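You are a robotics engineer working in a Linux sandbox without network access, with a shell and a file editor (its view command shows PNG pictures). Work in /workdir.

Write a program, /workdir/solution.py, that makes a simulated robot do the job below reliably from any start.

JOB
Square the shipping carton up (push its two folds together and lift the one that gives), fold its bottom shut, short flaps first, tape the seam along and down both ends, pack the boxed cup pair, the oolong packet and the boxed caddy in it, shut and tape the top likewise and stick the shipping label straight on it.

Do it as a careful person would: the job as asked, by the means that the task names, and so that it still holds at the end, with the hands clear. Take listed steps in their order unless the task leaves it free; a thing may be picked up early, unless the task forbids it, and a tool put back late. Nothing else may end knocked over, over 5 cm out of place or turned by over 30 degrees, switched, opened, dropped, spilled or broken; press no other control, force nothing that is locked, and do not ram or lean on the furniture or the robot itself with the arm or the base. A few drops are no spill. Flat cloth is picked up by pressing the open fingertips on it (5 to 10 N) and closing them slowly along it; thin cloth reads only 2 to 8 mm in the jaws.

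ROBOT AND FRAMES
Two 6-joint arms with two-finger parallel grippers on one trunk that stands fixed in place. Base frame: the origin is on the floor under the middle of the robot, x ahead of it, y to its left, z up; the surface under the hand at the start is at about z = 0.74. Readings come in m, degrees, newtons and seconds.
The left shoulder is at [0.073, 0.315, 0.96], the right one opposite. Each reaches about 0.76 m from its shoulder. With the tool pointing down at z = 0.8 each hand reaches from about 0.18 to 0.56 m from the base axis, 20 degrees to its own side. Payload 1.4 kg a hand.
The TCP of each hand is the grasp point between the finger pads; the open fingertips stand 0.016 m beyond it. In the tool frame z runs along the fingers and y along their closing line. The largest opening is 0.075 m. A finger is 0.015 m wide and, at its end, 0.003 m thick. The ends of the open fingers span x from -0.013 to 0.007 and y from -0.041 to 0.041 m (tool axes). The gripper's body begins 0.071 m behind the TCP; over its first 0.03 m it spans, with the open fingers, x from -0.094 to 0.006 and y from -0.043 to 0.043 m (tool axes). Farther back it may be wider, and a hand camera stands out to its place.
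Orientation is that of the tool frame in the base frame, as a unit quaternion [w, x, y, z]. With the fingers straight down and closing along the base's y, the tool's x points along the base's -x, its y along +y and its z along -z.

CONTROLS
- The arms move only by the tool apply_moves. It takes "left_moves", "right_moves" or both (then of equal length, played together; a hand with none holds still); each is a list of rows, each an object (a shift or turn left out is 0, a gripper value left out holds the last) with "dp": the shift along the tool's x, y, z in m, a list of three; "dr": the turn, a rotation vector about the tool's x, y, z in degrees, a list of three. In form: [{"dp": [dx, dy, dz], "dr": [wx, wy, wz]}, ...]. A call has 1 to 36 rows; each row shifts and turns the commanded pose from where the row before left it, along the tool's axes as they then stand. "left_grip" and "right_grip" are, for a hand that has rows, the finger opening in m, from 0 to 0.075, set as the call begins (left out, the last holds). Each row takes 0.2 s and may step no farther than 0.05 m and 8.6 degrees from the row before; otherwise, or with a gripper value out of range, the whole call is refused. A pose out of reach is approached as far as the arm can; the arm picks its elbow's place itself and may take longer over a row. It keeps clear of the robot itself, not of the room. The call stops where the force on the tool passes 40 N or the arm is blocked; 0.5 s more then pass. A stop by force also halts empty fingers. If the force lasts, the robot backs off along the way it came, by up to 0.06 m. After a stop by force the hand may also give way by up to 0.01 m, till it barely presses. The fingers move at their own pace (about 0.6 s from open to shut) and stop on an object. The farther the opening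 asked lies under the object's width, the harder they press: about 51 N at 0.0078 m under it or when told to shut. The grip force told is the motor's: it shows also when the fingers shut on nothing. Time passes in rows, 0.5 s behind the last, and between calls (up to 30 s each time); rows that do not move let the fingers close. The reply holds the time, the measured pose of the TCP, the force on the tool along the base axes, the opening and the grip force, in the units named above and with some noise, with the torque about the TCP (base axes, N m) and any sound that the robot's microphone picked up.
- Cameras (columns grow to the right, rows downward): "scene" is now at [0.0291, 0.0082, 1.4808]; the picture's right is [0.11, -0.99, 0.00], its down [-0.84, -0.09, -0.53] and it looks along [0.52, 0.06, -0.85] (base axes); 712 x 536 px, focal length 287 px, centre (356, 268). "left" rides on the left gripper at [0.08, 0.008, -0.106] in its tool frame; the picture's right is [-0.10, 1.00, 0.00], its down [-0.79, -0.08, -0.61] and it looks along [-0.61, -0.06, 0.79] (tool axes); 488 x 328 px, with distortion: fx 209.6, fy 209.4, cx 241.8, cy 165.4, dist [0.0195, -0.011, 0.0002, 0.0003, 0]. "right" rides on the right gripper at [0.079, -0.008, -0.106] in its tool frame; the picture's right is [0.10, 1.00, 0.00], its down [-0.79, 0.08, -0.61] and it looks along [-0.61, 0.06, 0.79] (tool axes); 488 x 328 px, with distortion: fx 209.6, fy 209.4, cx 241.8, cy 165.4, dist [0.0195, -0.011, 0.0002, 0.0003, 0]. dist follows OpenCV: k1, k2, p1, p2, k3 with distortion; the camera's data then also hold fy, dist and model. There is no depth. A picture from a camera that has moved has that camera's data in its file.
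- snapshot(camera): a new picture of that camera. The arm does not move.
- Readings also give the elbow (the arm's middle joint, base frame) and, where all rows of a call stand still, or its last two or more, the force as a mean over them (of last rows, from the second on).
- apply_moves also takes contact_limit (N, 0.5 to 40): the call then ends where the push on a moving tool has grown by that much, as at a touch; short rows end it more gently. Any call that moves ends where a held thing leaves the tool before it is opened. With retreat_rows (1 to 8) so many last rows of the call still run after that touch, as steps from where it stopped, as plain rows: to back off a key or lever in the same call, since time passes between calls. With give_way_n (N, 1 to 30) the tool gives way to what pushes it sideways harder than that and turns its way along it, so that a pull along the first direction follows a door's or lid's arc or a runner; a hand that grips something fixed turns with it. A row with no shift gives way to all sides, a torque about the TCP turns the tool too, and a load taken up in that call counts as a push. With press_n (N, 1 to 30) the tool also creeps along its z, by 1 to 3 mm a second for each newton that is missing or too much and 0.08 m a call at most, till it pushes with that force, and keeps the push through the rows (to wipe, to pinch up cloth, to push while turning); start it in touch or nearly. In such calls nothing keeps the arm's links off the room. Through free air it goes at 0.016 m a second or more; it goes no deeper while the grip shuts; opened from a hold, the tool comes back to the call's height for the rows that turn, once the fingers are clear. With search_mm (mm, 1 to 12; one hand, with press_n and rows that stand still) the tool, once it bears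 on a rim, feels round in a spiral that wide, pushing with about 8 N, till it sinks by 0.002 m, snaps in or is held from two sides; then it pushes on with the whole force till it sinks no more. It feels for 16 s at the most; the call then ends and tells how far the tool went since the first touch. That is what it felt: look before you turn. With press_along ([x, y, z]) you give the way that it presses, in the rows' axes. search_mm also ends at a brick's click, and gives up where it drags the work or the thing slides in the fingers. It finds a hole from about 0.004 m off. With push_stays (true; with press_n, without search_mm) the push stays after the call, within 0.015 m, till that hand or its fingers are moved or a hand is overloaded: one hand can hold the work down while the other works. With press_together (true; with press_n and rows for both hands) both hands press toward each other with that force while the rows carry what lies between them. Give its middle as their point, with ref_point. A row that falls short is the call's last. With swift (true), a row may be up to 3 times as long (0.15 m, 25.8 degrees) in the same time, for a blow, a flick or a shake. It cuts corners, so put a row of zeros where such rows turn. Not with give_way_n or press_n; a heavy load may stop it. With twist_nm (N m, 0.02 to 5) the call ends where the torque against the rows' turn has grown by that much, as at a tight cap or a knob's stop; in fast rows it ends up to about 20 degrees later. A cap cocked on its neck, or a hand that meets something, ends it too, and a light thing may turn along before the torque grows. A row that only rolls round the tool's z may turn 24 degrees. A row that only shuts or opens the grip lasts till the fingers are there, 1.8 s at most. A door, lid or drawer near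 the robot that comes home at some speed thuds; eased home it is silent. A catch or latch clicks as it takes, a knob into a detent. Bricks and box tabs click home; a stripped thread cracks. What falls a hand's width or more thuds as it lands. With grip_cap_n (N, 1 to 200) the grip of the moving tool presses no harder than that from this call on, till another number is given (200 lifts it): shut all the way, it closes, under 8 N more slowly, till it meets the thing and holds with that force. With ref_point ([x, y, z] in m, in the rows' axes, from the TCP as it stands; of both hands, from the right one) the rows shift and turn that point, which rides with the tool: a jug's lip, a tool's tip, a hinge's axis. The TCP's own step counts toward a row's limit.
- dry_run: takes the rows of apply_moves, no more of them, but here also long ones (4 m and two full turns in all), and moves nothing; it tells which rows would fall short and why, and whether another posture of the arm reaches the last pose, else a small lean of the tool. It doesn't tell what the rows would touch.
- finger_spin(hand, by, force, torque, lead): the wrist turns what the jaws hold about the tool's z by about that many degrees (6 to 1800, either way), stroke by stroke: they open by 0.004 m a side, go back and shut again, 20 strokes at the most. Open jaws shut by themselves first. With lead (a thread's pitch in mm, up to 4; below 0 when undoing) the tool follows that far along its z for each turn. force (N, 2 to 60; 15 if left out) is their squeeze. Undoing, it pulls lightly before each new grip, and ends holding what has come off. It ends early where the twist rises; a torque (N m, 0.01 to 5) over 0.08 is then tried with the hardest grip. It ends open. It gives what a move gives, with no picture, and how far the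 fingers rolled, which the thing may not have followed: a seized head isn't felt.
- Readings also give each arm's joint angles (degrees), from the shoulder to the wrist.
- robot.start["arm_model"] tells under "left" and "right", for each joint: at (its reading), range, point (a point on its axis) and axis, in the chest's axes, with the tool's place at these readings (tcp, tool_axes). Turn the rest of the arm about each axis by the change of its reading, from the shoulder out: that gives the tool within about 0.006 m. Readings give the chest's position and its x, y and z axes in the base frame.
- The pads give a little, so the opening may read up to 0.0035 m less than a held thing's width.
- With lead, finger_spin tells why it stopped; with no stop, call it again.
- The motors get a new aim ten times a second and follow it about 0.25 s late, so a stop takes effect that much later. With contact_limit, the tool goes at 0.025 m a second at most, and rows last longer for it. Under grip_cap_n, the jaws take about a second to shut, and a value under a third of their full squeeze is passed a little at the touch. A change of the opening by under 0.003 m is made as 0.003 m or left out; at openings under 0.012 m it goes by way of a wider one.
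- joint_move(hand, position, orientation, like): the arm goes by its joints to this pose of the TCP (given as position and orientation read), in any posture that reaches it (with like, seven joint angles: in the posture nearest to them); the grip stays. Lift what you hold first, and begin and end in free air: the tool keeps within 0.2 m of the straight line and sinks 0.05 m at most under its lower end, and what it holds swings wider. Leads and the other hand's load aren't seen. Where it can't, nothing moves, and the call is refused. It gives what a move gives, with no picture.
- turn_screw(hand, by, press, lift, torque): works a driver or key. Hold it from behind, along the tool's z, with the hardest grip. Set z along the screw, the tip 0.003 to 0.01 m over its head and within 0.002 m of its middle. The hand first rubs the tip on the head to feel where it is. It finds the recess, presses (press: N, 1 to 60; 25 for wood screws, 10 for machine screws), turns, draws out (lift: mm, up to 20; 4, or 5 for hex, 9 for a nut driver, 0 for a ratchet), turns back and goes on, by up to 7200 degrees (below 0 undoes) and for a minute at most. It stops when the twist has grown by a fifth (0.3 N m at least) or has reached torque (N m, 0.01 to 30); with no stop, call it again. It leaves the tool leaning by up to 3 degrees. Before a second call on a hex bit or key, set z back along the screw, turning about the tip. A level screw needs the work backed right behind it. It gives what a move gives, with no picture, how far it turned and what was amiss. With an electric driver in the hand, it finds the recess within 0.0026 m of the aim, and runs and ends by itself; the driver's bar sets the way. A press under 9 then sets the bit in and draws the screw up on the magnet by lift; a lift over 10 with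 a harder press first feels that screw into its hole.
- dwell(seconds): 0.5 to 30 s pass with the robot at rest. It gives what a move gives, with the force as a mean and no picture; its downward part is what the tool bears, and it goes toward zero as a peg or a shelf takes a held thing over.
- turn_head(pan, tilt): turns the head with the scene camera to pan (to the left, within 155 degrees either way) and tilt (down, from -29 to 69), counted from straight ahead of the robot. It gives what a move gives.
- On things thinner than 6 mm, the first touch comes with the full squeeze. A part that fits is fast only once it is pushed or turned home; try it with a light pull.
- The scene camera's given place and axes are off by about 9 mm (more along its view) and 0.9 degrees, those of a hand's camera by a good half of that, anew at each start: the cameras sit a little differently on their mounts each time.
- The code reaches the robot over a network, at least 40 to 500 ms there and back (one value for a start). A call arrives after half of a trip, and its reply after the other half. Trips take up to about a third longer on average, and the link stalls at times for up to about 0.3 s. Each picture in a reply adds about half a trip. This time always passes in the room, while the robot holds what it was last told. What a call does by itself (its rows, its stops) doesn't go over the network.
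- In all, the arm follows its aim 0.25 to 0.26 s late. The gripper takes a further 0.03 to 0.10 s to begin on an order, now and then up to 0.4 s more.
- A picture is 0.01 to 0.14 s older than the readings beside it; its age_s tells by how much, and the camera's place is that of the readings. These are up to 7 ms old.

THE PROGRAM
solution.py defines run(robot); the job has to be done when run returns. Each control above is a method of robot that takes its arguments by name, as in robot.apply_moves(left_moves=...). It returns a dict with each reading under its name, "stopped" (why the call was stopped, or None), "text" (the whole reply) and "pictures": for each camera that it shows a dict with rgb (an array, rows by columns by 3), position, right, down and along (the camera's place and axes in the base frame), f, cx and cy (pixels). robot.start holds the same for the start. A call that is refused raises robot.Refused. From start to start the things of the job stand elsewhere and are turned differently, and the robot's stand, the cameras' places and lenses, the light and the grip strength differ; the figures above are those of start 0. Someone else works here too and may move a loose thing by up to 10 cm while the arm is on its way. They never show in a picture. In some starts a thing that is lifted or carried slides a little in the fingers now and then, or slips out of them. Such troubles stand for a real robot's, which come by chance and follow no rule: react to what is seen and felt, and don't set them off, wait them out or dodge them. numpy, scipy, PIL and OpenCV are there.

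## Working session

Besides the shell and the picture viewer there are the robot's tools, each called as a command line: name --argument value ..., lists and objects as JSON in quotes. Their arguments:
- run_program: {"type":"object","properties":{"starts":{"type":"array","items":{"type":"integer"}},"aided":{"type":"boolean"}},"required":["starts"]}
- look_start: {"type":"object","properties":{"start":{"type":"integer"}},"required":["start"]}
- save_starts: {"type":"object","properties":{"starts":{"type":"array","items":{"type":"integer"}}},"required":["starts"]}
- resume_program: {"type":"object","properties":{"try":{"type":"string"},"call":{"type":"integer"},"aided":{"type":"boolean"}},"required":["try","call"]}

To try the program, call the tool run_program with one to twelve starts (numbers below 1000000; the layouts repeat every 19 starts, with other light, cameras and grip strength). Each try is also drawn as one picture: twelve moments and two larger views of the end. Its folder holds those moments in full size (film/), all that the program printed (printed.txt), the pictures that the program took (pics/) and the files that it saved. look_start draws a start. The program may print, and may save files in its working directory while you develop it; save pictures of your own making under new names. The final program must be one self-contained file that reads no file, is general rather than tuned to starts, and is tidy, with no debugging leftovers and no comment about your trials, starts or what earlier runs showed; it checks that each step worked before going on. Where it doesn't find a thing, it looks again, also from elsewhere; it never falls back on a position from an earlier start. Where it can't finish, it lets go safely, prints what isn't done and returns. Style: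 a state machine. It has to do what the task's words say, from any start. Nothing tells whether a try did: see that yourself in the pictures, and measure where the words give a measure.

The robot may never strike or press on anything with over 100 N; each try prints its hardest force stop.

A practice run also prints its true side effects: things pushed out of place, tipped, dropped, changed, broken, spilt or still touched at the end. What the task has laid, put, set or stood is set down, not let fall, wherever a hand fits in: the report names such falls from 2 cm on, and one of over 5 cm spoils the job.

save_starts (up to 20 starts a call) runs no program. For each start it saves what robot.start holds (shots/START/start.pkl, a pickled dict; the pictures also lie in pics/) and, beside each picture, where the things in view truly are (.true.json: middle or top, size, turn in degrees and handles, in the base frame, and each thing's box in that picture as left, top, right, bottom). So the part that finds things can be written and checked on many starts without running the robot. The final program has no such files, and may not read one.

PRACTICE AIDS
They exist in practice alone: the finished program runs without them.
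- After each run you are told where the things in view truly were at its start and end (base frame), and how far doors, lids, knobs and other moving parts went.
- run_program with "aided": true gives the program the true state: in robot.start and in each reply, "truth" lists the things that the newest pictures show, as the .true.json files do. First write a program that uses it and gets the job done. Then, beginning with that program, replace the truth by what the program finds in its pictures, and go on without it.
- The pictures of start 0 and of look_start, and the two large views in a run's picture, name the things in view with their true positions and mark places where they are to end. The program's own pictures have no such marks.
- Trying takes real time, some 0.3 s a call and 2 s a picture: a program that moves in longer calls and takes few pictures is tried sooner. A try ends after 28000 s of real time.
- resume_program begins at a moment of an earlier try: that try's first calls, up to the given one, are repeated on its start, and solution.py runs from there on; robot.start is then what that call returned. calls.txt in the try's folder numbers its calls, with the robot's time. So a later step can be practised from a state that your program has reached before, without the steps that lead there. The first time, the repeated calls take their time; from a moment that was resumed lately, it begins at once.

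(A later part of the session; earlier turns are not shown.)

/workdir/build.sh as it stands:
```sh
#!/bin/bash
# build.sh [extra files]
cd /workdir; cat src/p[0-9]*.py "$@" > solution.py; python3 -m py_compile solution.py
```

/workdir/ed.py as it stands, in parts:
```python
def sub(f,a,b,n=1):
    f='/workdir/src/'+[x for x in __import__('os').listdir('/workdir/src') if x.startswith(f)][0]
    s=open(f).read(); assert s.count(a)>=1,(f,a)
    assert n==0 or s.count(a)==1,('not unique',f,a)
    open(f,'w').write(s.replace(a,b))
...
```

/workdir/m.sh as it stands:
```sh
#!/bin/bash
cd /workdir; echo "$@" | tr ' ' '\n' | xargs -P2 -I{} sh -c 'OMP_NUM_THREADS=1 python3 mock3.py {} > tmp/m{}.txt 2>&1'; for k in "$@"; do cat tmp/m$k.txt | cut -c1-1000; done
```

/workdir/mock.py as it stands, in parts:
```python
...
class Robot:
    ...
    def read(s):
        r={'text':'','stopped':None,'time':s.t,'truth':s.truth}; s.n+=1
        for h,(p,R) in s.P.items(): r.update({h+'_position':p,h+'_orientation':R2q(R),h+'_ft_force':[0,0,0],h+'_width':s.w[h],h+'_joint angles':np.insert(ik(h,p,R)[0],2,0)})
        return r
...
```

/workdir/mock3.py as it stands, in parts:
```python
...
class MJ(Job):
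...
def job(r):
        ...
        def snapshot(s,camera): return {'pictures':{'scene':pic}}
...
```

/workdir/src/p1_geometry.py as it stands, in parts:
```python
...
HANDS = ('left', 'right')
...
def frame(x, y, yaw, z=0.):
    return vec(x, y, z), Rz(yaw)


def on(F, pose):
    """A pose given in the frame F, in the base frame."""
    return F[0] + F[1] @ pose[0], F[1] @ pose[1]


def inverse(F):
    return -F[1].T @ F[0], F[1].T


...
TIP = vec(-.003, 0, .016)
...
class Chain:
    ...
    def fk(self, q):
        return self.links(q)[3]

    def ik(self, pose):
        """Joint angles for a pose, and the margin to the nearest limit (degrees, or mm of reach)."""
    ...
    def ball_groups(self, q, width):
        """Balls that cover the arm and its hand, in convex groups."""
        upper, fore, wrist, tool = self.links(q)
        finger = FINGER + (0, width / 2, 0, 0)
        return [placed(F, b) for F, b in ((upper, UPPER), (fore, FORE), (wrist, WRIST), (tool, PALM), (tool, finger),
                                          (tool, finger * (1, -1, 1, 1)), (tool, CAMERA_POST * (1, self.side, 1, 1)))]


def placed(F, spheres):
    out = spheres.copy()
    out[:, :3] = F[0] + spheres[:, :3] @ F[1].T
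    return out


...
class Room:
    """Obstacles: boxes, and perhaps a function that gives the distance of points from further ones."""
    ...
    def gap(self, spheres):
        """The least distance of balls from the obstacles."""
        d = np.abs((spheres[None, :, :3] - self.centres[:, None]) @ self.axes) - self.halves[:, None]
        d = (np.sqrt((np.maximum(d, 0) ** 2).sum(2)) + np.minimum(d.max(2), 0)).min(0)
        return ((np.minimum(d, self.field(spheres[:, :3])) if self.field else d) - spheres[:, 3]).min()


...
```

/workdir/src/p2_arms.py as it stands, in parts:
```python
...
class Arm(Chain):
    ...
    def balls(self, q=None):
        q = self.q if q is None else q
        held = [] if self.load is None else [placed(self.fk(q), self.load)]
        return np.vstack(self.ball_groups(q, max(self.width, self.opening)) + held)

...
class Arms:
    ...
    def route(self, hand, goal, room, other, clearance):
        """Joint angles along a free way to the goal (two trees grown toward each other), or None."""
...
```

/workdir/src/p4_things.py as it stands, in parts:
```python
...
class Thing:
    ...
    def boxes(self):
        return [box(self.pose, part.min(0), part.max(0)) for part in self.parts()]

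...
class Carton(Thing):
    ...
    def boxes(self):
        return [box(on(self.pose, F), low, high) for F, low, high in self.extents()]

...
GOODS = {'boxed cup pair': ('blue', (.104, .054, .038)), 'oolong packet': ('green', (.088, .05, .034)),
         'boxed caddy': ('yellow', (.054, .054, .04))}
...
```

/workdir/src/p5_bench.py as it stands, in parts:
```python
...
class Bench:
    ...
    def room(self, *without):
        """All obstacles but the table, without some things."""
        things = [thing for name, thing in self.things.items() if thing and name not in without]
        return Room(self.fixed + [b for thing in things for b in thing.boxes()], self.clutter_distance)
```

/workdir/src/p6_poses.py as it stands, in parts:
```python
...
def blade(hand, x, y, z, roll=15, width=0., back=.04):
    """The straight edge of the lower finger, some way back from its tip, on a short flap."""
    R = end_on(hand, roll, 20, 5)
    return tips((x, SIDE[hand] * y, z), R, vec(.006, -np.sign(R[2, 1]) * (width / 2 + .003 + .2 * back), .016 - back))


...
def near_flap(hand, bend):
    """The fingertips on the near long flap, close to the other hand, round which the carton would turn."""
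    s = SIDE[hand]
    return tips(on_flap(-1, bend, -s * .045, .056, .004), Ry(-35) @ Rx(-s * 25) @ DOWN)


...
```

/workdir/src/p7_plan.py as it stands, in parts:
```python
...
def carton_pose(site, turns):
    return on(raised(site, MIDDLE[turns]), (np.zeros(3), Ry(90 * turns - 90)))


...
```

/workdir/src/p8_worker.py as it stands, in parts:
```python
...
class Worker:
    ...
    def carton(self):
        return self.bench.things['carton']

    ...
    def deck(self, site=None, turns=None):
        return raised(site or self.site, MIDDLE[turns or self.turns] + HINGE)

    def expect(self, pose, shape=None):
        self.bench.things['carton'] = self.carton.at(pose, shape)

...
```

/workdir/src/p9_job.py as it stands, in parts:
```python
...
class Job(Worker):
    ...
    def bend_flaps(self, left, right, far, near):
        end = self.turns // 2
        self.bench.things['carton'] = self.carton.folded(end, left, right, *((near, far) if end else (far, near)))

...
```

resume_program --try "102_start1006" --call 254 --aided true

```text
start 1006: the program ran to its end; ended at 543 s after 3 calls; force stops 0; side effects: pc carton right bottom is still touched; picture: runs/105_start1006/film.png
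truly, at the start (base frame, m): shipping carton middle [0.379, 0.051, 0.742], turned -82.0 degrees; boxed cup pair middle [0.408, 0.253, 0.759], turned -29.0 degrees; shipping carton inside top [0.337, 0.046, 0.813], turned -82.0 degrees; oolong packet middle [0.518, 0.371, 0.757], turned 176.0 degrees; boxed caddy middle [0.375, 0.407, 0.76], turned -20.0 degrees; shipping label middle [0.578, -0.335, 0.815], turned -90.0 degrees; shipping carton front bottom flap middle [0.296, 0.04, 0.742], turned to 0.0 degrees (shut 90.0, open 0.0); shipping carton left bottom flap middle [0.296, 0.071, 0.748], turned to 0.0 degrees (shut 90.0, open 0.0); shipping carton back bottom flap middle [0.314, -0.098, 0.751], turned to 0.0 degrees (shut 90.0, open 0.0); shipping carton left wall middle [0.375, 0.081, 0.748], turned to 2.0 degrees (shut 90.0, open 0.0); shipping carton back wall middle [0.398, -0.087, 0.751], turned to 178.0 degrees (shut 90.0, open 0.0); shipping carton left top flap middle [0.454, 0.092, 0.748], turned to 0.0 degrees (shut 90.0, open 0.0); shipping carton front top flap middle [0.462, 0.062, 0.742], turned to 0.0 degrees (shut 90.0, open 0.0); shipping carton back top flap middle [0.481, -0.076, 0.751], turned to 0.0 degrees (shut 90.0, open 0.0); millstone lid middle [0.295, 0.51, 0.752], turned 90.0 degrees; red tape gun middle [0.381, -0.252, 0.769], turned 1.0 degrees
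truly, at the end (base frame, m): shipping carton middle [0.338, 0.059, 0.859], turned -91.0 degrees; boxed cup pair middle [0.259, 0.34, 0.759], turned 1.0 degrees; oolong packet middle [0.518, 0.371, 0.757], turned 176.0 degrees; boxed caddy middle [0.463, 0.441, 0.76], turned -60.0 degrees; shipping label middle [0.578, -0.335, 0.815], turned -90.0 degrees; shipping carton right bottom flap middle [0.409, -0.011, 0.893], turned to 106.2 degrees (shut 90.0, open 0.0); shipping carton right wall middle [0.408, -0.045, 0.858], turned to 89.3 degrees (shut 90.0, open 0.0); shipping carton back bottom flap middle [0.482, 0.055, 0.942], turned to 0.0 degrees (shut 90.0, open 0.0); shipping carton back wall middle [0.482, 0.055, 0.858], turned to 90.7 degrees (shut 90.0, open 0.0); shipping carton front bottom flap middle [0.355, 0.059, 0.939], turned to 26.8 degrees (shut 90.0, open 0.0); shipping carton left bottom flap middle [0.411, 0.123, 0.906], turned to 84.6 degrees (shut 90.0, open 0.0); shipping carton left wall middle [0.412, 0.159, 0.859], turned to 89.3 degrees (shut 90.0, open 0.0); shipping carton front top flap middle [0.335, 0.059, 0.775], turned to -3.9 degrees (shut 90.0, open 0.0); shipping carton left top flap middle [0.412, 0.158, 0.779], turned to 0.8 degrees (shut 90.0, open 0.0); carton leaflet middle [0.618, 0.074, 0.886], turned -92.0 degrees; red tape gun middle [0.352, -0.302, 0.769], turned -50.0 degrees
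truly, parts that move: shipping carton front bottom flap turns from 90 (shut) to 0 (open) degrees: 0 at the start, 0 to 27.4 on the way, 26.8 at the end; shipping carton left bottom flap turns from 90 (shut) to 0 (open) degrees: 0 at the start, 0 to 91.8 on the way, 84.6 at the end; shipping carton back bottom flap turns from 90 (shut) to 0 (open) degrees: 0 at the start, 0 to 0 on the way, 0 at the end; shipping carton left wall turns from 90 (shut) to 0 (open) degrees: 2 at the start, 2 to 89.3 on the way, 89.3 at the end; shipping carton back wall turns from 90 (shut) to 0 (open) degrees: 178 at the start, 90.7 to 178 on the way, 90.7 at the end; shipping carton left top flap turns from 90 (shut) to 0 (open) degrees: 0 at the start, 0 to 0.8 on the way, 0.8 at the end; shipping carton front top flap turns from 90 (shut) to 0 (open) degrees: 0 at the start, -4.1 to 0 on the way, -3.9 at the end; shipping carton back top flap turns from 90 (shut) to 0 (open) degrees: 0 at the start, 0 to 0 on the way, 0 at the end
left [0.3357, 0.1844, 0.9635] [-2.2, -2.5, 0.5] 0.0696
right [0.4351, -0.0181, 0.8964] [-1.0, -0.9, 15.1] 0.0
```

```bash
cd /workdir; cp keep/v1.py solution.py; python3 - <<'EOF'
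import glob,os,cv2,numpy as np
rows=[]
for d in sorted(glob.glob('/workdir/runs/10[45]_*')):
    P=sorted(glob.glob(d+'/pics/*.png'),key=lambda f:int(os.path.basename(f).split('_')[0]))[-3:]
    I=[cv2.imread(f) for f in P]; rows.append(np.hstack([cv2.resize(I[0][120:339,250:500],(374,328)),I[1][:,60:440],I[2][:,60:440]]))
cv2.imwrite('/workdir/tmp/a.png',np.vstack(rows))
EOF
```

```text
(no output)
```

View /workdir/tmp/a.png

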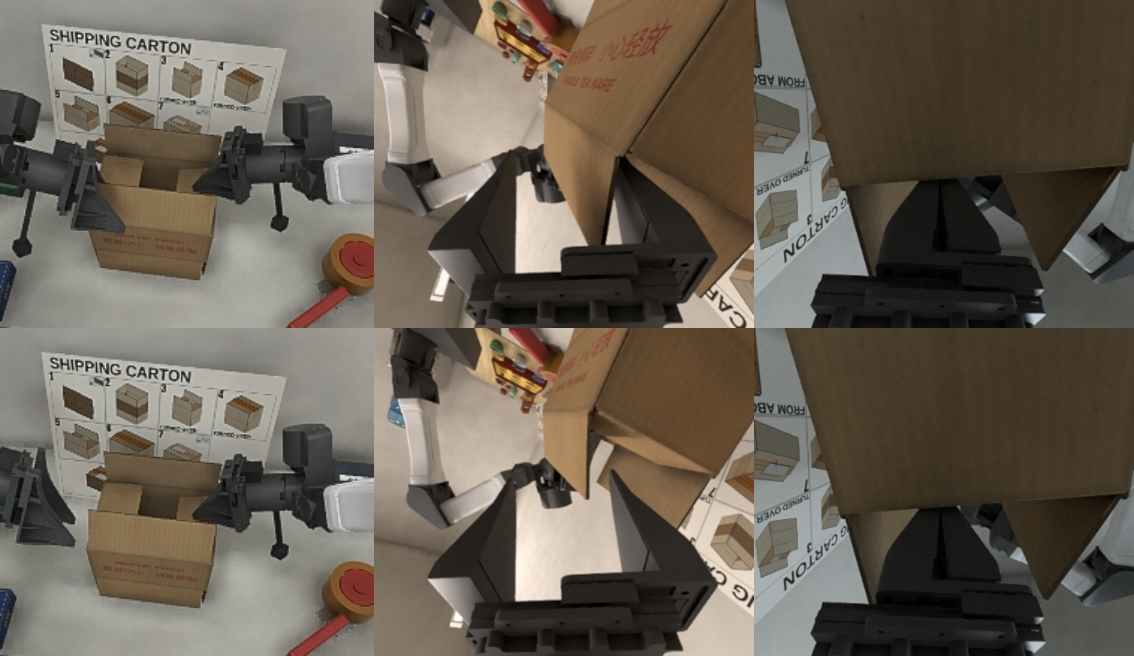

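```bash
cd /workdir; cat > solution.py <<'EOF'
def run(robot):
    s = robot.start
    for h in ('left', 'right'):
        print(h, s[h + '_position'], s[h + '_ft_force'], s[h + '_width'], s[h + '_joint angles'])
    for c in ('scene', 'left', 'right'):
        robot.snapshot(camera=c)
EOF
sed -n '/def travel/,/def park/p' src/p2_arms.py; grep -n -B3 -A12 "joint_move" src/p2_arms.py | head -60
```

```text
    def travel(self, goals, room, grip=None, again=True):
        """Bring hands to poses through free air, together where that is safe."""
        for h in goals:
            self[h].opening = (grip or {}).get(h, self[h].opening)
            if self[h].adrift:
                self.anchor(h)
        q = {h: self[h].ik(pose)[0] for h, pose in goals.items()}
        for clearance, order in itertools.product((.018, .011, .005), itertools.permutations(goals)):
            ways, at = {}, {h: self[h].q for h in HANDS}
            for h in order:
                ways[h] = self.route(h, q[h], room, self[OTHER[h]].balls(at[OTHER[h]]), clearance)
                at[h] = q[h]
            if None not in ways.values():
                break
        else:
            raise Setback('there is no free way for the arm')
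        legs = [{h: way} for h, way in ways.items()]
        if len(legs) == 2:
            n = max(map(len, ways.values()))
            both = {h: way + way[-1:] * (n - len(way)) for h, way in ways.items()}
            gaps = [ball_gap(self['left'].balls(a), self['right'].balls(b)) for a, b in zip(both['left'], both['right'])]
            if min(gaps) >= min(.03, gaps[0], gaps[-1]):
                legs = [both]
        for leg in legs:
            for h in leg:
                self[h].trim = np.zeros(6)
            pace = 1 if any(self[h].weight > 2 for h in leg) else 2
            paths = {h: [self[h].fk(x) for x in way[pace:-1:pace] + way[-1:]] for h, way in leg.items()}
            if not self.play(paths, {h: w for h, w in (grip or {}).items() if h in leg}, {h: np.zeros(3) for h in leg}):
                if again and BLOCKED + ';' in self.stopped:
                    return self.travel(goals, room, grip, False)
                raise Setback('the arm was stopped on its way: ' + self.stopped)
            if max(np.linalg.norm(self[h].pose[0] - self[h].aim[0]) for h in leg) > .045:
                raise Setback('something holds the arm up')

    def park(self, room, hands=HANDS):
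181-        arm = self[hand]
182-        place, R = arm.nominal.fk(arm.read)
183-        with contextlib.suppress(self.robot.Refused):
184:            reply = self.note(self.robot.joint_move(hand=hand, position=place.tolist(), like=np.insert(arm.read, 2, 0).tolist(),
185-                                                    orientation=np.roll(Rotation.from_matrix(R).as_quat(), 1).tolist()))
186-            arm.rebase()
187-            arm.command, arm.adrift = (place, R), bool(reply['stopped'])
188-
189-    def go(self, *waypoints, step=.012, turn=6, rows=1, **how):
190-        """Straight moves through waypoints, each a dict of poses by hand."""
191-        paths = {h: [self[h].aim] for h in waypoints[0]}
192-        for way in waypoints:
193-            n = max(rows, *(steps(paths[h][-1], way[h], step, turn) for h in paths))
194-            for h, path in paths.items():
195-                path += blend(path[-1], way[h], n)
196-        return self.play({h: path[1:] for h, path in paths.items()}, **how)
```

resume_program --try "102_start1006" --call 255 --aided true

```text
start 1006: the program ran to its end; ended at 545 s after 3 calls; force stops 0; side effects: pc carton right bottom is still touched; picture: runs/106_start1006/film.png
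truly, at the start (base frame, m): shipping carton middle [0.379, 0.051, 0.742], turned -82.0 degrees; boxed cup pair middle [0.408, 0.253, 0.759], turned -29.0 degrees; shipping carton inside top [0.337, 0.046, 0.813], turned -82.0 degrees; oolong packet middle [0.518, 0.371, 0.757], turned 176.0 degrees; boxed caddy middle [0.375, 0.407, 0.76], turned -20.0 degrees; shipping label middle [0.578, -0.335, 0.815], turned -90.0 degrees; shipping carton front bottom flap middle [0.296, 0.04, 0.742], turned to 0.0 degrees (shut 90.0, open 0.0); shipping carton left bottom flap middle [0.296, 0.071, 0.748], turned to 0.0 degrees (shut 90.0, open 0.0); shipping carton back bottom flap middle [0.314, -0.098, 0.751], turned to 0.0 degrees (shut 90.0, open 0.0); shipping carton left wall middle [0.375, 0.081, 0.748], turned to 2.0 degrees (shut 90.0, open 0.0); shipping carton back wall middle [0.398, -0.087, 0.751], turned to 178.0 degrees (shut 90.0, open 0.0); shipping carton left top flap middle [0.454, 0.092, 0.748], turned to 0.0 degrees (shut 90.0, open 0.0); shipping carton front top flap middle [0.462, 0.062, 0.742], turned to 0.0 degrees (shut 90.0, open 0.0); shipping carton back top flap middle [0.481, -0.076, 0.751], turned to 0.0 degrees (shut 90.0, open 0.0); millstone lid middle [0.295, 0.51, 0.752], turned 90.0 degrees; red tape gun middle [0.381, -0.252, 0.769], turned 1.0 degrees
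truly, at the end (base frame, m): shipping carton middle [0.338, 0.059, 0.859], turned -91.0 degrees; boxed cup pair middle [0.259, 0.34, 0.759], turned 1.0 degrees; oolong packet middle [0.518, 0.371, 0.757], turned 176.0 degrees; boxed caddy middle [0.463, 0.441, 0.76], turned -60.0 degrees; shipping label middle [0.578, -0.335, 0.815], turned -90.0 degrees; shipping carton right bottom flap middle [0.409, -0.011, 0.893], turned to 106.2 degrees (shut 90.0, open 0.0); shipping carton right wall middle [0.408, -0.045, 0.858], turned to 89.3 degrees (shut 90.0, open 0.0); shipping carton back bottom flap middle [0.482, 0.055, 0.942], turned to 0.0 degrees (shut 90.0, open 0.0); shipping carton back wall middle [0.482, 0.055, 0.858], turned to 90.7 degrees (shut 90.0, open 0.0); shipping carton front bottom flap middle [0.355, 0.059, 0.939], turned to 26.8 degrees (shut 90.0, open 0.0); shipping carton left bottom flap middle [0.411, 0.123, 0.906], turned to 84.6 degrees (shut 90.0, open 0.0); shipping carton left wall middle [0.412, 0.159, 0.859], turned to 89.3 degrees (shut 90.0, open 0.0); shipping carton front top flap middle [0.335, 0.059, 0.775], turned to -3.8 degrees (shut 90.0, open 0.0); shipping carton left top flap middle [0.412, 0.158, 0.779], turned to 0.8 degrees (shut 90.0, open 0.0); carton leaflet middle [0.618, 0.074, 0.886], turned -92.0 degrees; red tape gun middle [0.352, -0.302, 0.769], turned -50.0 degrees
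truly, parts that move: shipping carton front bottom flap turns from 90 (shut) to 0 (open) degrees: 0 at the start, 0 to 27.4 on the way, 26.8 at the end; shipping carton left bottom flap turns from 90 (shut) to 0 (open) degrees: 0 at the start, 0 to 91.8 on the way, 84.6 at the end; shipping carton back bottom flap turns from 90 (shut) to 0 (open) degrees: 0 at the start, 0 to 0 on the way, 0 at the end; shipping carton left wall turns from 90 (shut) to 0 (open) degrees: 2 at the start, 2 to 89.3 on the way, 89.3 at the end; shipping carton back wall turns from 90 (shut) to 0 (open) degrees: 178 at the start, 90.7 to 178 on the way, 90.7 at the end; shipping carton left top flap turns from 90 (shut) to 0 (open) degrees: 0 at the start, 0 to 0.8 on the way, 0.8 at the end; shipping carton front top flap turns from 90 (shut) to 0 (open) degrees: 0 at the start, -4.1 to 0 on the way, -3.8 at the end; shipping carton back top flap turns from 90 (shut) to 0 (open) degrees: 0 at the start, 0 to 0 on the way, 0 at the end
left [0.3352, 0.1842, 0.9638] [0.2, -0.5, 1.1] 0.0696 [-5.0, 6.6, 0.0, 117.1, 56.7, 22.5, -59.7]
right [0.4351, -0.0182, 0.8964] [-1.0, -0.6, 15.0] 0.0 [20.9, 26.6, 0.0, 114.5, -11.2, 33.5, -23.0]
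```

```bash
cd /workdir; cp keep/v1.py solution.py
```

```text
(no output)
```

```bash
cd /workdir; sed -n '/    def route/,/    def travel/p' src/p2_arms.py; sed -n '/def ball_groups/,/def self_gap\|def leeway/p' src/p2_arms.py | head -30; sed -n 1,22p src/p2_arms.py
```

```text
    def route(self, hand, goal, room, other, clearance):
        """Joint angles along a free way to the goal (two trees grown toward each other), or None."""
        arm, rng, room = self[hand], np.random.default_rng(0), room + [TABLE_TOP]

        def space(spheres):
            own = 1 if arm.load is None else ball_gap(spheres[-len(arm.load):], spheres[:8])
            return min(room.gap(spheres), BODY.gap(spheres[5:]), ball_gap(spheres, other) - .01, own)

        start = arm.ik(arm.aim)[0]
        ends = [(arm.balls(q), space(arm.balls(q))) for q in (start, goal)]
        if ends[1][1] < -.02:
            return None

        def free(q):
            spheres = arm.balls(q)
            return space(spheres) >= min(clearance, *(g - .003 + .15 * abs(spheres - s).max() for s, g in ends))

        def line(a, b):
            return np.linspace(a, b, 2 + int(abs((b - a) * (2, 2, 1.5, 1, 1, .7)).max() / 3))[1:]

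        def grow(tree, target):
            way = min(tree, key=lambda w: np.linalg.norm(w[-1] - target))
            points = line(way[-1], target)
            reached = list(itertools.takewhile(free, points))
            if reached:
                tree.append(way + [reached[-1]])
            return len(reached) == len(points)

        trees, low = [[[start]], [[goal]]], np.maximum(arm.limits[:, 0] + 1, (-45, -45, 0, -90, 0, -180))
        detours = vec((0, 0, .04), (0, 0, .09), (0, 0, .16), (0, .06 * SIDE[hand], .05))
        targets = [goal] + [arm.ik(shifted(arm.fk(q), d))[0] for d in detours for q in (goal, start)]
        for k in range(500):
            target = targets[k] if k < len(targets) else rng.normal((start + goal + REST) / 3, (25, 20, 20, 35, 30, 40))
            grow(trees[k % 2], np.clip(target, low, arm.limits[:, 1] - 1))
            if grow(trees[1 - k % 2], trees[k % 2][-1][-1]):
                stops = trees[0][-1] + trees[1][-1][-2::-1]
                way = [start] + [q for a, b in zip(stops, stops[1:]) for q in line(a, b)]
                for _ in range(40 * (k > 0)):
                    i, j = sorted(rng.integers(len(way), size=2))
                    short = list(line(way[i], way[j]))
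                    if len(short) < j - i - 1 and all(map(free, short[::-3] + short)):
                        way[i + 1:j + 1] = short
                return way
        return None

    def travel(self, goals, room, grip=None, again=True):

# ---------------------------------------------------------------- arm control

BASE = frame(0, 0, 0)
PLATE = box(BASE, (-.2, -.56, .8), (.178, .56, .862))
BODY = Room([PLATE, box(BASE, (-.06, -.028, .8), (.002, .028, 1.6))])
SAG = vec(0, 1.3, .2, 3, 7, 0)                 # degrees that a link droops for each metre of lever
TABLE_TOP = box(BASE, (-1, -1, 0), (1, 1, TABLE))
REST = vec(-35, -20, 120, 70, 90, 0)
BLOCKED = 'the arm was blocked'


class Arm(Chain):
    """What is known about one arm: where it is meant to be, and how it errs."""

    def __init__(self, name):
        super().__init__(name)
        self.name, self.nominal = name, Chain(name)
        self.offset = np.zeros(6)              # true minus read joint angles
        self.backlash = vec(.18, .03, .03, .02, .07, .03)
        self.friction = vec(.35, 1.3, .95, .9, .85, .85)   # degrees that a joint trails its command
        self.lead = np.zeros(6)                # the way that each joint last turned, -1 to 1
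```

```bash
cd /workdir; cat > tmp/rt.py <<'EOF'
src=open('/workdir/mock3.py').read().split('#MAIN')[0]; exec(src)
for lay,(x,y,yaw),turns in (('18',(.41,.057,-2),1),('18',(.41,.057,0),1),('18',(.39,.0,0),1),('18',(.44,.03,8),1),('18',(.41,.057,0),3),('18',(.38,.0,0),3)):
    J=job(lay); A=J.arms
    for n in GOODS: J.bench.things[n]=None
    J.bench.things['tape gun']=None
    J.expect(carton_pose(frame(x,y,yaw),turns),[90]+[0]*8); J.bend_flaps(95,95,0,27); deck=J.deck()
    first,second=HANDS if turns==1 else HANDS[::-1]
    a=A[first]; b=A[second]
    b.aim=on(deck,blade(second,.034,.1,0)); b.opening=0
    cr=Room(J.carton.boxes())
    for name,start in (('now',blade(first,-.027,.165,.045,30,.07)),):
        a.aim=on(deck,start); a.opening=0
        way=A.route(first,a.ik(on(deck,near_flap(first,0)))[0],J.bench.room(),b.balls(b.ik(b.aim)[0]),.018)
        print(turns,x,y,yaw,name,len(way))
        for w in (.07,0):
            G=[[cr.gap(bb[None]) for bb in np.vstack(a.ball_groups(q,w))] for q in way[::2]]
            print('  w',w,' '.join('%d(%d)'%(min(g)*1000,np.argmin(g)) for g in G))
        print('  tip',' '.join('%d,%d,%d'%tuple(np.round(on(inverse(deck),on(a.fk(q),(TIP,np.eye(3))))[0]*100)) for q in way[::2]))
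EOF
python3 tmp/rt.py; sed -n '/def ball_groups/,/return/p' src/p1_geometry.py; grep -n "def balls" -A6 src/p*.py; grep -n "^HAND\|^FINGER\|^GRIPPER" -A3 src/p1_geometry.py
```

```text
1 0.41 0.057 -2 now 36
  w 0.07 29(19) 21(19) 12(19) 4(19) 3(19) 10(18) 20(18) 31(18) 31(18) 27(19) 20(19) 14(19) 11(19) 9(19) 7(19) 7(19) 8(19) 9(19)
  w 0 17(19) 18(19) 20(19) 26(19) 33(19) 41(19) 49(19) 58(19) 57(19) 52(19) 44(19) 38(19) 33(19) 29(19) 26(19) 24(19) 23(19) 23(19)
  tip -6,11,6 -6,11,7 -6,10,8 -7,9,8 -7,9,9 -8,8,10 -8,7,10 -8,7,11 -8,6,11 -8,5,11 -8,4,10 -8,3,9 -8,2,8 -8,1,7 -8,0,7 -7,-1,6 -7,-3,6 -8,-4,6
1 0.41 0.057 0 now 36
  w 0.07 29(19) 22(19) 13(19) 6(19) 4(19) 9(18) 19(18) 30(18) 30(18) 27(18) 19(19) 13(19) 9(19) 7(19) 6(19) 6(19) 7(19) 9(19)
  w 0 17(19) 18(19) 19(19) 25(19) 31(19) 39(19) 48(19) 57(19) 56(19) 51(19) 43(19) 36(19) 31(19) 27(19) 25(19) 23(19) 22(19) 23(19)
  tip -6,11,6 -6,11,7 -6,10,8 -7,9,8 -7,9,9 -7,8,10 -8,7,11 -8,7,12 -8,6,11 -8,5,11 -8,4,10 -8,3,9 -8,2,8 -7,1,7 -7,0,7 -7,-1,6 -7,-3,6 -8,-4,6
1 0.39 0.0 0 now 39
  w 0.07 29(19) 26(19) 29(18) 21(18) 14(18) 7(18) 3(18) 3(18) 4(18) 6(18) 9(18) 14(18) 19(18) 25(18) 32(18) 30(18) 21(19) 14(19) 14(19) 11(19)
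  w 0 17(19) 23(19) 36(18) 31(18) 27(18) 26(18) 26(18) 27(18) 28(18) 30(18) 32(18) 36(18) 40(18) 45(18) 50(18) 48(18) 37(19) 30(19) 27(19) 24(19)
  tip -6,11,6 -6,11,8 -6,11,10 -6,11,10 -6,10,10 -6,9,9 -6,8,9 -6,7,9 -6,6,9 -6,5,10 -6,4,10 -6,3,10 -6,2,11 -6,1,11 -6,0,12 -6,-1,11 -7,-2,10 -7,-3,9 -7,-4,7 -8,-5,6
1 0.44 0.03 8 now 35
  w 0.07 29(19) 25(19) 18(18) 11(18) 7(18) 8(18) 8(18) 10(18) 12(18) 15(18) 20(18) 25(18) 32(18) 32(18) 22(18) 14(19) 14(19) 11(19)
  w 0 17(19) 23(19) 19(18) 19(18) 24(18) 27(18) 28(18) 30(18) 33(18) 36(18) 40(18) 45(18) 50(18) 50(18) 39(19) 30(19) 27(19) 24(19)
  tip -6,11,6 -6,11,8 -5,10,8 -5,9,9 -5,8,9 -5,7,10 -5,6,10 -5,5,10 -5,4,10 -5,3,10 -6,2,11 -6,1,11 -6,0,12 -6,-1,12 -6,-2,10 -7,-3,9 -7,-4,7 -8,-4,6
3 0.41 0.057 0 now 31
  w 0.07 29(30) 25(30) 17(29) 11(29) 11(29) 12(29) 13(29) 15(29) 18(29) 22(29) 28(29) 35(29) 27(29) 18(30) 16(30) 11(30)
  w 0 17(30) 23(30) 18(29) 22(29) 26(29) 27(29) 29(29) 32(29) 36(29) 41(29) 47(29) 54(29) 45(29) 35(30) 30(30) 24(30)
  tip -6,-11,6 -6,-11,8 -5,-10,9 -5,-9,9 -5,-8,10 -5,-6,10 -5,-5,10 -5,-4,10 -5,-3,11 -5,-1,11 -5,0,12 -6,1,12 -6,2,11 -7,3,9 -7,4,8 -8,4,6
3 0.38 0.0 0 now 39
  w 0.07 29(30) 25(30) 29(29) 21(29) 13(29) 6(29) 2(29) 2(29) 3(29) 5(29) 8(29) 13(29) 19(29) 26(29) 33(29) 26(29) 19(30) 14(30) 14(30) 11(30)
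  w 0 17(30) 23(30) 36(29) 30(29) 26(29) 25(29) 25(29) 25(29) 27(29) 29(29) 31(29) 35(29) 39(29) 45(29) 51(29) 44(30) 35(30) 30(30) 28(30) 24(30)
  tip -6,-11,6 -6,-11,8 -6,-11,10 -6,-10,10 -6,-10,9 -6,-9,9 -6,-8,9 -6,-7,9 -6,-6,9 -6,-5,9 -6,-4,10 -6,-3,10 -6,-2,11 -6,-1,11 -6,0,12 -6,1,11 -7,2,10 -7,3,8 -7,4,7 -8,4,6
    def ball_groups(self, q, width):
        """Balls that cover the arm and its hand, in convex groups."""
        upper, fore, wrist, tool = self.links(q)
        finger = FINGER + (0, width / 2, 0, 0)
        return [placed(F, b) for F, b in ((upper, UPPER), (fore, FORE), (wrist, WRIST), (tool, PALM), (tool, finger),
src/p2_arms.py:42:    def balls(self, q=None):
src/p2_arms.py-43-        q = self.q if q is None else q
src/p2_arms.py-44-        held = [] if self.load is None else [placed(self.fk(q), self.load)]
src/p2_arms.py-45-        return np.vstack(self.ball_groups(q, max(self.width, self.opening)) + held)
src/p2_arms.py-46-
src/p2_arms.py-47-    def strained(self, q, push):
src/p2_arms.py-48-        """The joint angles that are commanded for a push."""
24:HANDS = ('left', 'right')
25-SIDE = {'left': 1, 'right': -1}
26-OTHER = {'left': 'right', 'right': 'left'}
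27-TABLE = .74
--
150:FINGER = vec(*[(x, y, z, r) for xs, y, z, r in (((.002, -.008), .001, .012, .004),
151-                                                ((0, -.016, -.032), .004, -.008, .006),
152-                                                ((-.002, -.027, -.052), .008, -.032, .01),
153-                                                ((-.004, -.04, -.075), .014, -.058, .014)) for x in xs])
```

```bash
cd /workdir; sed -i 's/a.aim=on(deck,start); a.opening=0/a.aim=on(deck,start); a.opening=0; a.width=.07; b.width=0/' tmp/rt.py; sed -i "s/for w in (.07,0):/for w in (.07,.035,0):/" tmp/rt.py; python3 tmp/rt.py | grep -v "w 0.035"; sed -n '/def ball_groups/,/^$/p' src/p1_geometry.py
```

```text
1 0.41 0.057 -2 now 48
  w 0.07 29(19) 21(19) 19(19) 21(19) 28(19) 35(22) 41(22) 49(22) 57(22) 65(22) 64(36) 62(39) 58(36) 54(36) 47(25) 35(25) 26(25) 20(25) 19(25) 17(22) 16(22) 17(22) 17(19) 14(19)
  w 0 17(19) 21(19) 28(22) 32(22) 37(22) 40(25) 43(25) 46(25) 51(25) 56(36) 57(39) 58(39) 51(39) 47(39) 40(25) 35(25) 32(25) 31(25) 30(22) 28(22) 27(22) 29(19) 29(19) 27(19)
  tip -6,11,6 -7,11,6 -8,11,6 -9,10,6 -11,10,6 -11,10,6 -12,10,6 -13,10,6 -14,9,6 -15,9,6 -15,9,6 -15,9,6 -15,8,5 -14,8,5 -13,7,5 -12,6,5 -11,5,5 -10,4,5 -10,2,5 -9,1,5 -8,-1,6 -8,-2,6 -8,-4,7 -8,-5,7
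1 0.41 0.057 0 now 38
  w 0.07 29(19) 22(19) 19(19) 19(18) 21(18) 23(30) 19(23) 25(29) 52(29) 66(42) 85(42) 91(42) 69(18) 41(18) 19(18) 16(19) 16(19) 17(19) 14(19)
  w 0 17(19) 11(19) 4(19) -3(21) -5(20) -6(20) -7(20) 13(29) 48(29) 66(42) 85(42) 91(42) 75(18) 51(18) 37(18) 33(19) 32(19) 30(19) 27(19)
  tip -6,11,6 -6,11,5 -6,10,5 -5,8,5 -5,7,4 -5,6,4 -4,5,6 -2,3,8 -1,1,12 0,-1,15 0,-3,20 -1,-3,17 -2,-3,15 -4,-3,13 -6,-2,10 -7,-1,8 -7,-3,8 -7,-4,8 -8,-5,7
1 0.39 0.0 0 now 42
  w 0.07 29(19) 25(19) 23(18) 25(18) 33(18) 44(18) 56(18) 48(18) 41(18) 36(18) 32(18) 29(18) 28(18) 27(18) 24(18) 21(18) 19(19) 17(19) 20(19) 18(19) 13(19)
  w 0 17(19) 19(19) 23(18) 32(18) 45(18) 58(18) 73(18) 67(18) 62(18) 57(18) 54(18) 51(18) 49(18) 48(18) 45(18) 41(19) 37(19) 35(19) 37(19) 33(19) 26(19)
  tip -6,11,6 -5,11,8 -5,11,9 -5,10,10 -5,10,12 -5,10,13 -5,9,15 -5,8,14 -6,7,13 -6,7,13 -6,6,12 -6,5,12 -6,4,12 -6,3,11 -6,2,11 -6,1,10 -7,0,10 -7,-1,9 -7,-2,9 -7,-3,9 -7,-4,7
1 0.44 0.03 8 now 42
  w 0.07 29(19) 25(19) 22(18) 24(18) 31(18) 41(18) 44(18) 40(18) 37(18) 35(18) 34(18) 34(18) 35(18) 29(18) 23(18) 20(18) 18(19) 16(19) 18(19) 21(19) 14(19)
  w 0 17(19) 19(19) 22(18) 30(18) 42(18) 55(18) 60(18) 58(18) 56(18) 55(18) 54(18) 54(18) 55(18) 49(18) 43(18) 39(19) 35(19) 33(19) 33(19) 34(19) 27(19)
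  tip -6,11,6 -5,11,8 -5,11,9 -5,10,10 -5,10,12 -5,9,13 -5,9,13 -5,8,13 -5,7,13 -5,6,13 -5,5,12 -6,4,12 -6,3,12 -6,2,12 -6,1,11 -6,0,10 -7,-1,10 -7,-2,9 -7,-3,9 -8,-5,8 -8,-5,7
3 0.41 0.057 0 now 33
  w 0.07 29(30) 25(30) 22(29) 26(29) 37(29) 31(29) 27(29) 24(29) 21(29) 19(29) 18(29) 20(29) 23(29) 17(30) 13(30) 15(30) 11(30)
  w 0 17(30) 22(30) 24(29) 36(29) 51(29) 47(29) 44(29) 41(29) 39(29) 39(29) 39(29) 40(29) 42(29) 35(30) 30(30) 29(30) 24(30)
  tip -6,-11,6 -5,-11,8 -5,-10,9 -5,-10,11 -5,-9,13 -5,-8,12 -5,-6,12 -5,-5,11 -5,-4,11 -5,-3,11 -5,-2,11 -6,-1,11 -6,1,11 -6,2,10 -7,3,9 -7,4,8 -8,4,6
3 0.38 0.0 0 now 37
  w 0.07 29(30) 23(30) 18(29) 21(29) 32(29) 48(29) 66(29) 60(29) 50(29) 42(29) 34(29) 28(29) 23(29) 20(29) 18(30) 18(30) 22(30) 15(30) 11(30)
  w 0 17(30) 17(30) 21(29) 33(29) 49(29) 67(29) 87(29) 80(29) 71(29) 63(29) 55(29) 49(29) 44(29) 39(30) 36(30) 36(30) 39(30) 29(30) 24(30)
  tip -6,-11,6 -5,-11,8 -5,-10,9 -5,-9,11 -5,-9,12 -5,-8,14 -6,-7,16 -6,-6,15 -6,-5,14 -6,-5,13 -6,-4,12 -6,-3,11 -6,-2,11 -7,0,10 -7,1,10 -7,2,9 -7,3,10 -7,4,8 -8,4,6
    def ball_groups(self, q, width):
        """Balls that cover the arm and its hand, in convex groups."""
        upper, fore, wrist, tool = self.links(q)
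        finger = FINGER + (0, width / 2, 0, 0)
        return [placed(F, b) for F, b in ((upper, UPPER), (fore, FORE), (wrist, WRIST), (tool, PALM), (tool, finger),
                                          (tool, finger * (1, -1, 1, 1)), (tool, CAMERA_POST * (1, self.side, 1, 1)))]
```

```bash
cd /workdir; cat > tmp/e.py <<'EOF'
from ed import *
sub('src/p2_arms.py','''        q = self.q if q is None else q
        held = [] if self.load is None else [placed(self.fk(q), self.load)]
        return np.vstack(self.ball_groups(q, max(self.width, self.opening)) + held)
''','''        """Balls that cover the arm and its load; fingers that are to move are covered at both openings."""
        q = self.q if q is None else q
        narrow, wide = sorted((self.width, self.opening))
        groups = self.ball_groups(q, wide)
        if self.load is not None:
            groups.append(placed(self.fk(q), self.load))
        elif wide - narrow > .01:
            groups += self.ball_groups(q, narrow)[4:6]
        return np.vstack(groups)
''')
EOF
cat ed.py; PYTHONPATH=. python3 tmp/e.py; grep -n "\.balls(" src/p*.py | cut -c1-170; grep -n "class Setback" -A22 src/p*.py | cut -d- -f3- ; for r in 1000 1003; do cat runs/102_start$r/printed.txt; done; cat load.py | head; python3 tmp/rt.py | grep "w 0 "
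```

```text
def sub(f,a,b,n=1):
    f='/workdir/src/'+[x for x in __import__('os').listdir('/workdir/src') if x.startswith(f)][0]
    s=open(f).read(); assert s.count(a)>=1,(f,a)
    assert n==0 or s.count(a)==1,('not unique',f,a)
    open(f,'w').write(s.replace(a,b))
def between(f,a,b,new):
    """replace from the start of a up to the start of b"""
    f='/workdir/src/'+[x for x in __import__('os').listdir('/workdir/src') if x.startswith(f)][0]
    s=open(f).read(); assert s.count(a)==1,(f,a,s.count(a)); i=s.index(a); j=s.index(b,i+1) if b else len(s)
    open(f,'w').write(s[:i]+new+s[j:])
src/p2_arms.py:226:        ends = [(arm.balls(q), space(arm.balls(q))) for q in (start, goal)]
src/p2_arms.py:231:            spheres = arm.balls(q)
src/p2_arms.py:272:                ways[h] = self.route(h, q[h], room, self[OTHER[h]].balls(at[OTHER[h]]), clearance)
src/p2_arms.py:282:            gaps = [ball_gap(self['left'].balls(a), self['right'].balls(b)) for a, b in zip(both['left'], both['right'])]
src/p3_calib.py:78:            spheres = arm.balls(q)
src/p7_plan.py:220:                yield ball_gap(*[arm.balls(arm.ik(p)[0]) for arm, p in both]) / .03
src/p1_geometry.py:31:class Setback(Exception):
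    """A step did not work; the state machine looks again and decides how to go on."""
    weight = 1


class Mishap(Setback):
    """A thing was moved or has slipped, which says little about the step."""
    weight = .3


class Cramped(Mishap):
    """There is no room to move a good."""


def vec(*x):
    return np.array(x, float)


def unit(v):
    return np.asarray(v, float) / np.linalg.norm(v)


def sin(a):
squaring the carton: the oolong packet is not in the hand
squaring the carton: there is no room to set the boxed cup pair down
squaring the carton: there is no room for this work
squaring the carton: what the left hand held has slipped out
the carton is packed, taped and labelled
squaring the carton: the carton has not opened
squaring the carton: the boxed cup pair is not where it was
folding the bottom: the carton stands too near to the oolong packet
taping the bottom: the oolong packet is not where it was
the carton is packed, taped and labelled
import glob,pickle,time,sys,os,json
for f in sorted(glob.glob('/workdir/src/p[0-9]*.py')): exec(compile(open(f).read(),f,'exec'))
np.set_printoptions(precision=3,suppress=True,linewidth=190)
def views_of(d):
    X,V,T=pickle.load(open(d+'/views.pkl','rb')); out=[]
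    for v in V:
        w=View.__new__(View); w.__dict__.update(v); w.tints={}; out.append(w)
    return X,out,T
def draw(view,things,sc=2,pad=25,boxes=(),crop=True):
    im=cv2.resize(view.rgb[:,:,::-1],None,fx=sc,fy=sc,interpolation=cv2.INTER_CUBIC); P=[]
  w 0 17(19) 21(19) 28(22) 32(22) 37(22) 40(25) 43(25) 46(25) 51(25) 56(36) 57(39) 58(39) 51(39) 47(39) 40(25) 35(25) 32(25) 31(25) 30(22) 28(22) 27(22) 29(19) 29(19) 27(19)
  w 0 17(19) 11(19) 4(19) -3(21) -5(20) -6(20) -7(20) 13(29) 48(29) 66(42) 85(42) 91(42) 75(18) 51(18) 37(18) 33(19) 32(19) 30(19) 27(19)
  w 0 17(19) 19(19) 23(18) 32(18) 45(18) 58(18) 73(18) 67(18) 62(18) 57(18) 54(18) 51(18) 49(18) 48(18) 45(18) 41(19) 37(19) 35(19) 37(19) 33(19) 26(19)
  w 0 17(19) 19(19) 22(18) 30(18) 42(18) 55(18) 60(18) 58(18) 56(18) 55(18) 54(18) 54(18) 55(18) 49(18) 43(18) 39(19) 35(19) 33(19) 33(19) 34(19) 27(19)
  w 0 17(30) 22(30) 24(29) 36(29) 51(29) 47(29) 44(29) 41(29) 39(29) 39(29) 39(29) 40(29) 42(29) 35(30) 30(30) 29(30) 24(30)
  w 0 17(30) 17(30) 21(29) 33(29) 49(29) 67(29) 87(29) 80(29) 71(29) 63(29) 55(29) 49(29) 44(29) 39(30) 36(30) 36(30) 39(30) 29(30) 24(30)Traceback (most recent call last):
  File "/workdir/tmp/e.py", line 2, in <module>
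    sub('src/p2_arms.py','''        q = self.q if q is None else q
    ~~~^^^^^^^^^^^^^^^^^^^^^^^^^^^^^^^^^^^^^^^^^^^^^^^^^^^^^^^^^^^
            held = [] if self.load is None else [placed(self.fk(q), self.load)]
            ^^^^^^^^^^^^^^^^^^^^^^^^^^^^^^^^^^^^^^^^^^^^^^^^^^^^^^^^^^^^^^^^^^^
    ...<9 lines>...
            return np.vstack(groups)
            ^^^^^^^^^^^^^^^^^^^^^^^^
    ''')
    ^^^^
  File "/workdir/ed.py", line 2, in sub
    f='/workdir/src/'+[x for x in __import__('os').listdir('/workdir/src') if x.startswith(f)][0]
                      ~~~~~~~~~~~~~~~~~~~~~~~~~~~~~~~~~~~~~~~~~~~~~~~~~~~~~~~~~~~~~~~~~~~~~~~~^^^
IndexError: list index out of range
```

```bash
cd /workdir; sed -i "s#'src/p2_arms.py'#'p2'#" tmp/e.py; PYTHONPATH=. python3 tmp/e.py; python3 tmp/rt.py | grep "w 0 " | cut -c1-120; sed -n 70,84p src/p3_calib.py; sed -n '/def park/,$p' src/p2_arms.py
```

```text
  w 0 17(19) 24(19) 33(18) 43(18) 55(18) 69(18) 66(18) 64(18) 62(18) 60(19) 59(19) 57(19) 57(19) 57(19) 58(19) 54(19) 46
  w 0 17(19) 24(19) 32(18) 42(18) 55(18) 69(18) 65(18) 62(18) 60(18) 58(18) 57(19) 55(19) 55(19) 55(19) 56(19) 58(19) 61
  w 0 17(19) 19(19) 23(18) 32(18) 45(18) 58(18) 73(18) 67(18) 62(18) 57(18) 54(18) 51(18) 49(18) 48(18) 45(18) 41(19) 37
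  w 0 17(19) 23(19) 36(18) 30(18) 31(18) 35(18) 40(18) 46(18) 48(18) 45(18) 42(18) 39(18) 38(18) 37(18) 37(18) 39(18) 41
  w 0 17(30) 23(30) 36(29) 29(29) 30(29) 32(29) 33(29) 35(29) 38(29) 42(29) 47(29) 53(29) 59(29) 68(29) 50(29) 36(30) 29
  w 0 17(30) 17(30) 21(29) 33(29) 49(29) 67(29) 87(29) 80(29) 71(29) 63(29) 55(29) 49(29) 44(29) 39(30) 36(30) 36(30) 39
def calibration_poses(arm, mount, focus, count):
    """Safe and much different postures in which the hand's camera sees the focus, as a tour."""
    rng, found, fence = np.random.default_rng(1), [], near_zone(focus)
    for _ in range(6000):
        eye = rng.uniform((.15, -.25, .9), (.45, .4, 1.25)) * (1, arm.side, 1)
        pose = on(looking(eye, focus + rng.normal(0, .05, 3), rng.uniform(-140, 140), 14), inverse(mount))
        q, margin = arm.ik(pose)
        if margin > 10 and q[1] > -45 and 35 < q[4] < 145:
            spheres = arm.balls(q)
            if min(fence.gap(spheres), BODY.gap(spheres[5:]) - .02, (spheres[:, 1] * arm.side).min() + .12) > .015:
                found.append(q)
    found, chosen = np.array(found), [REST]
    for _ in range(count):
        spread = np.linalg.norm((found[:, None] - chosen) * (2, 1.5, 1.5, 1, 1, .7), axis=2).min(1)
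        chosen.append(found[spread.argmax()])
    def park(self, room, hands=HANDS):
        self.travel({h: self[h].fk(REST) for h in hands}, room)
```

View /workdir/runs/102_start1000/film/00_0s.png

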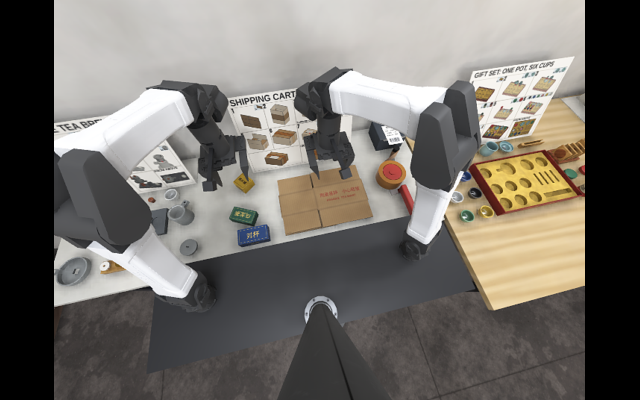

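```bash
cd /workdir; timeout 570 ./m.sh 0 1 2 3 4 5 6 8 9 10 11 12 13 14 15 16 17 18 > tmp/mall.txt; grep -c . tmp/mall.txt; grep -n "FAIL\|Traceback" tmp/mall.txt | cut -c1-400; sed 's/^\([0-9]*\) .*|/\1 |/' tmp/mall.txt | cut -c1-220
```

```text
18
0 | 500 calls 34s label/peel_lab/r/room:-1
1 | 540 calls 39s label/peel_lab/r/room:-1
2 | 549 calls 39s label/peel_lab/r/room:-1
3 | 526 calls 125s label/peel_lab/r/room:-1
4 | 509 calls 34s label/peel_lab/r/room:-1
5 | 505 calls 36s label/peel_lab/r/room:-1
6 | 598 calls 149s pack/approach/l/room:-3 pack/close_in/l/room:-3 label/peel_lab/r/room:-1
8 | 523 calls 35s label/peel_lab/r/room:-1
9 | 523 calls 37s label/peel_lab/r/room:-1
10 | 526 calls 41s pack/approach/l/room:-2 pack/close_in/l/room:-2 pack/roll/l/room:-2 label/peel_lab/r/room:-1
11 | 510 calls 34s label/peel_lab/r/room:-1
12 | 610 calls 138s square/take/r/body:-11 square/put/r/body:-9 pack/approach/l/room:-3 pack/close_in/l/room:-3 label/peel_lab/r/room:-1 tidy/put/r/body:-11
13 | 506 calls 49s square/take/r/body:-2 square/put/r/body:-1 label/peel_lab/r/room:-1 tidy/put/r/body:-2
14 | 499 calls 55s label/peel_lab/r/room:-1
15 | 514 calls 55s label/peel_lab/r/room:-1
16 | 553 calls 121s square/take/r/body:-2 label/peel_lab/r/room:-1 tidy/put/r/body:-2
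17 | 583 calls 41s label/peel_lab/r/room:-1
18 | 523 calls 37s label/peel_lab/r/room:-1
```

```bash
cd /workdir; ./build.sh; diff keep/v1.py solution.py; cp solution.py keep/v2.py; md5sum solution.py; python3 -c "import ast;ast.parse(open('solution.py').read())"
```

```text
289a290
>         """Balls that cover the arm and its load; fingers that are to move are covered at both openings."""
291,292c292,298
<         held = [] if self.load is None else [placed(self.fk(q), self.load)]
<         return np.vstack(self.ball_groups(q, max(self.width, self.opening)) + held)
---
>         narrow, wide = sorted((self.width, self.opening))
>         groups = self.ball_groups(q, wide)
>         if self.load is not None:
>             groups.append(placed(self.fk(q), self.load))
>         elif wide - narrow > .01:
>             groups += self.ball_groups(q, narrow)[4:6]
>         return np.vstack(groups)
ca18b24dd4eef2e4cdb79921c6b1ff42  solution.py
```

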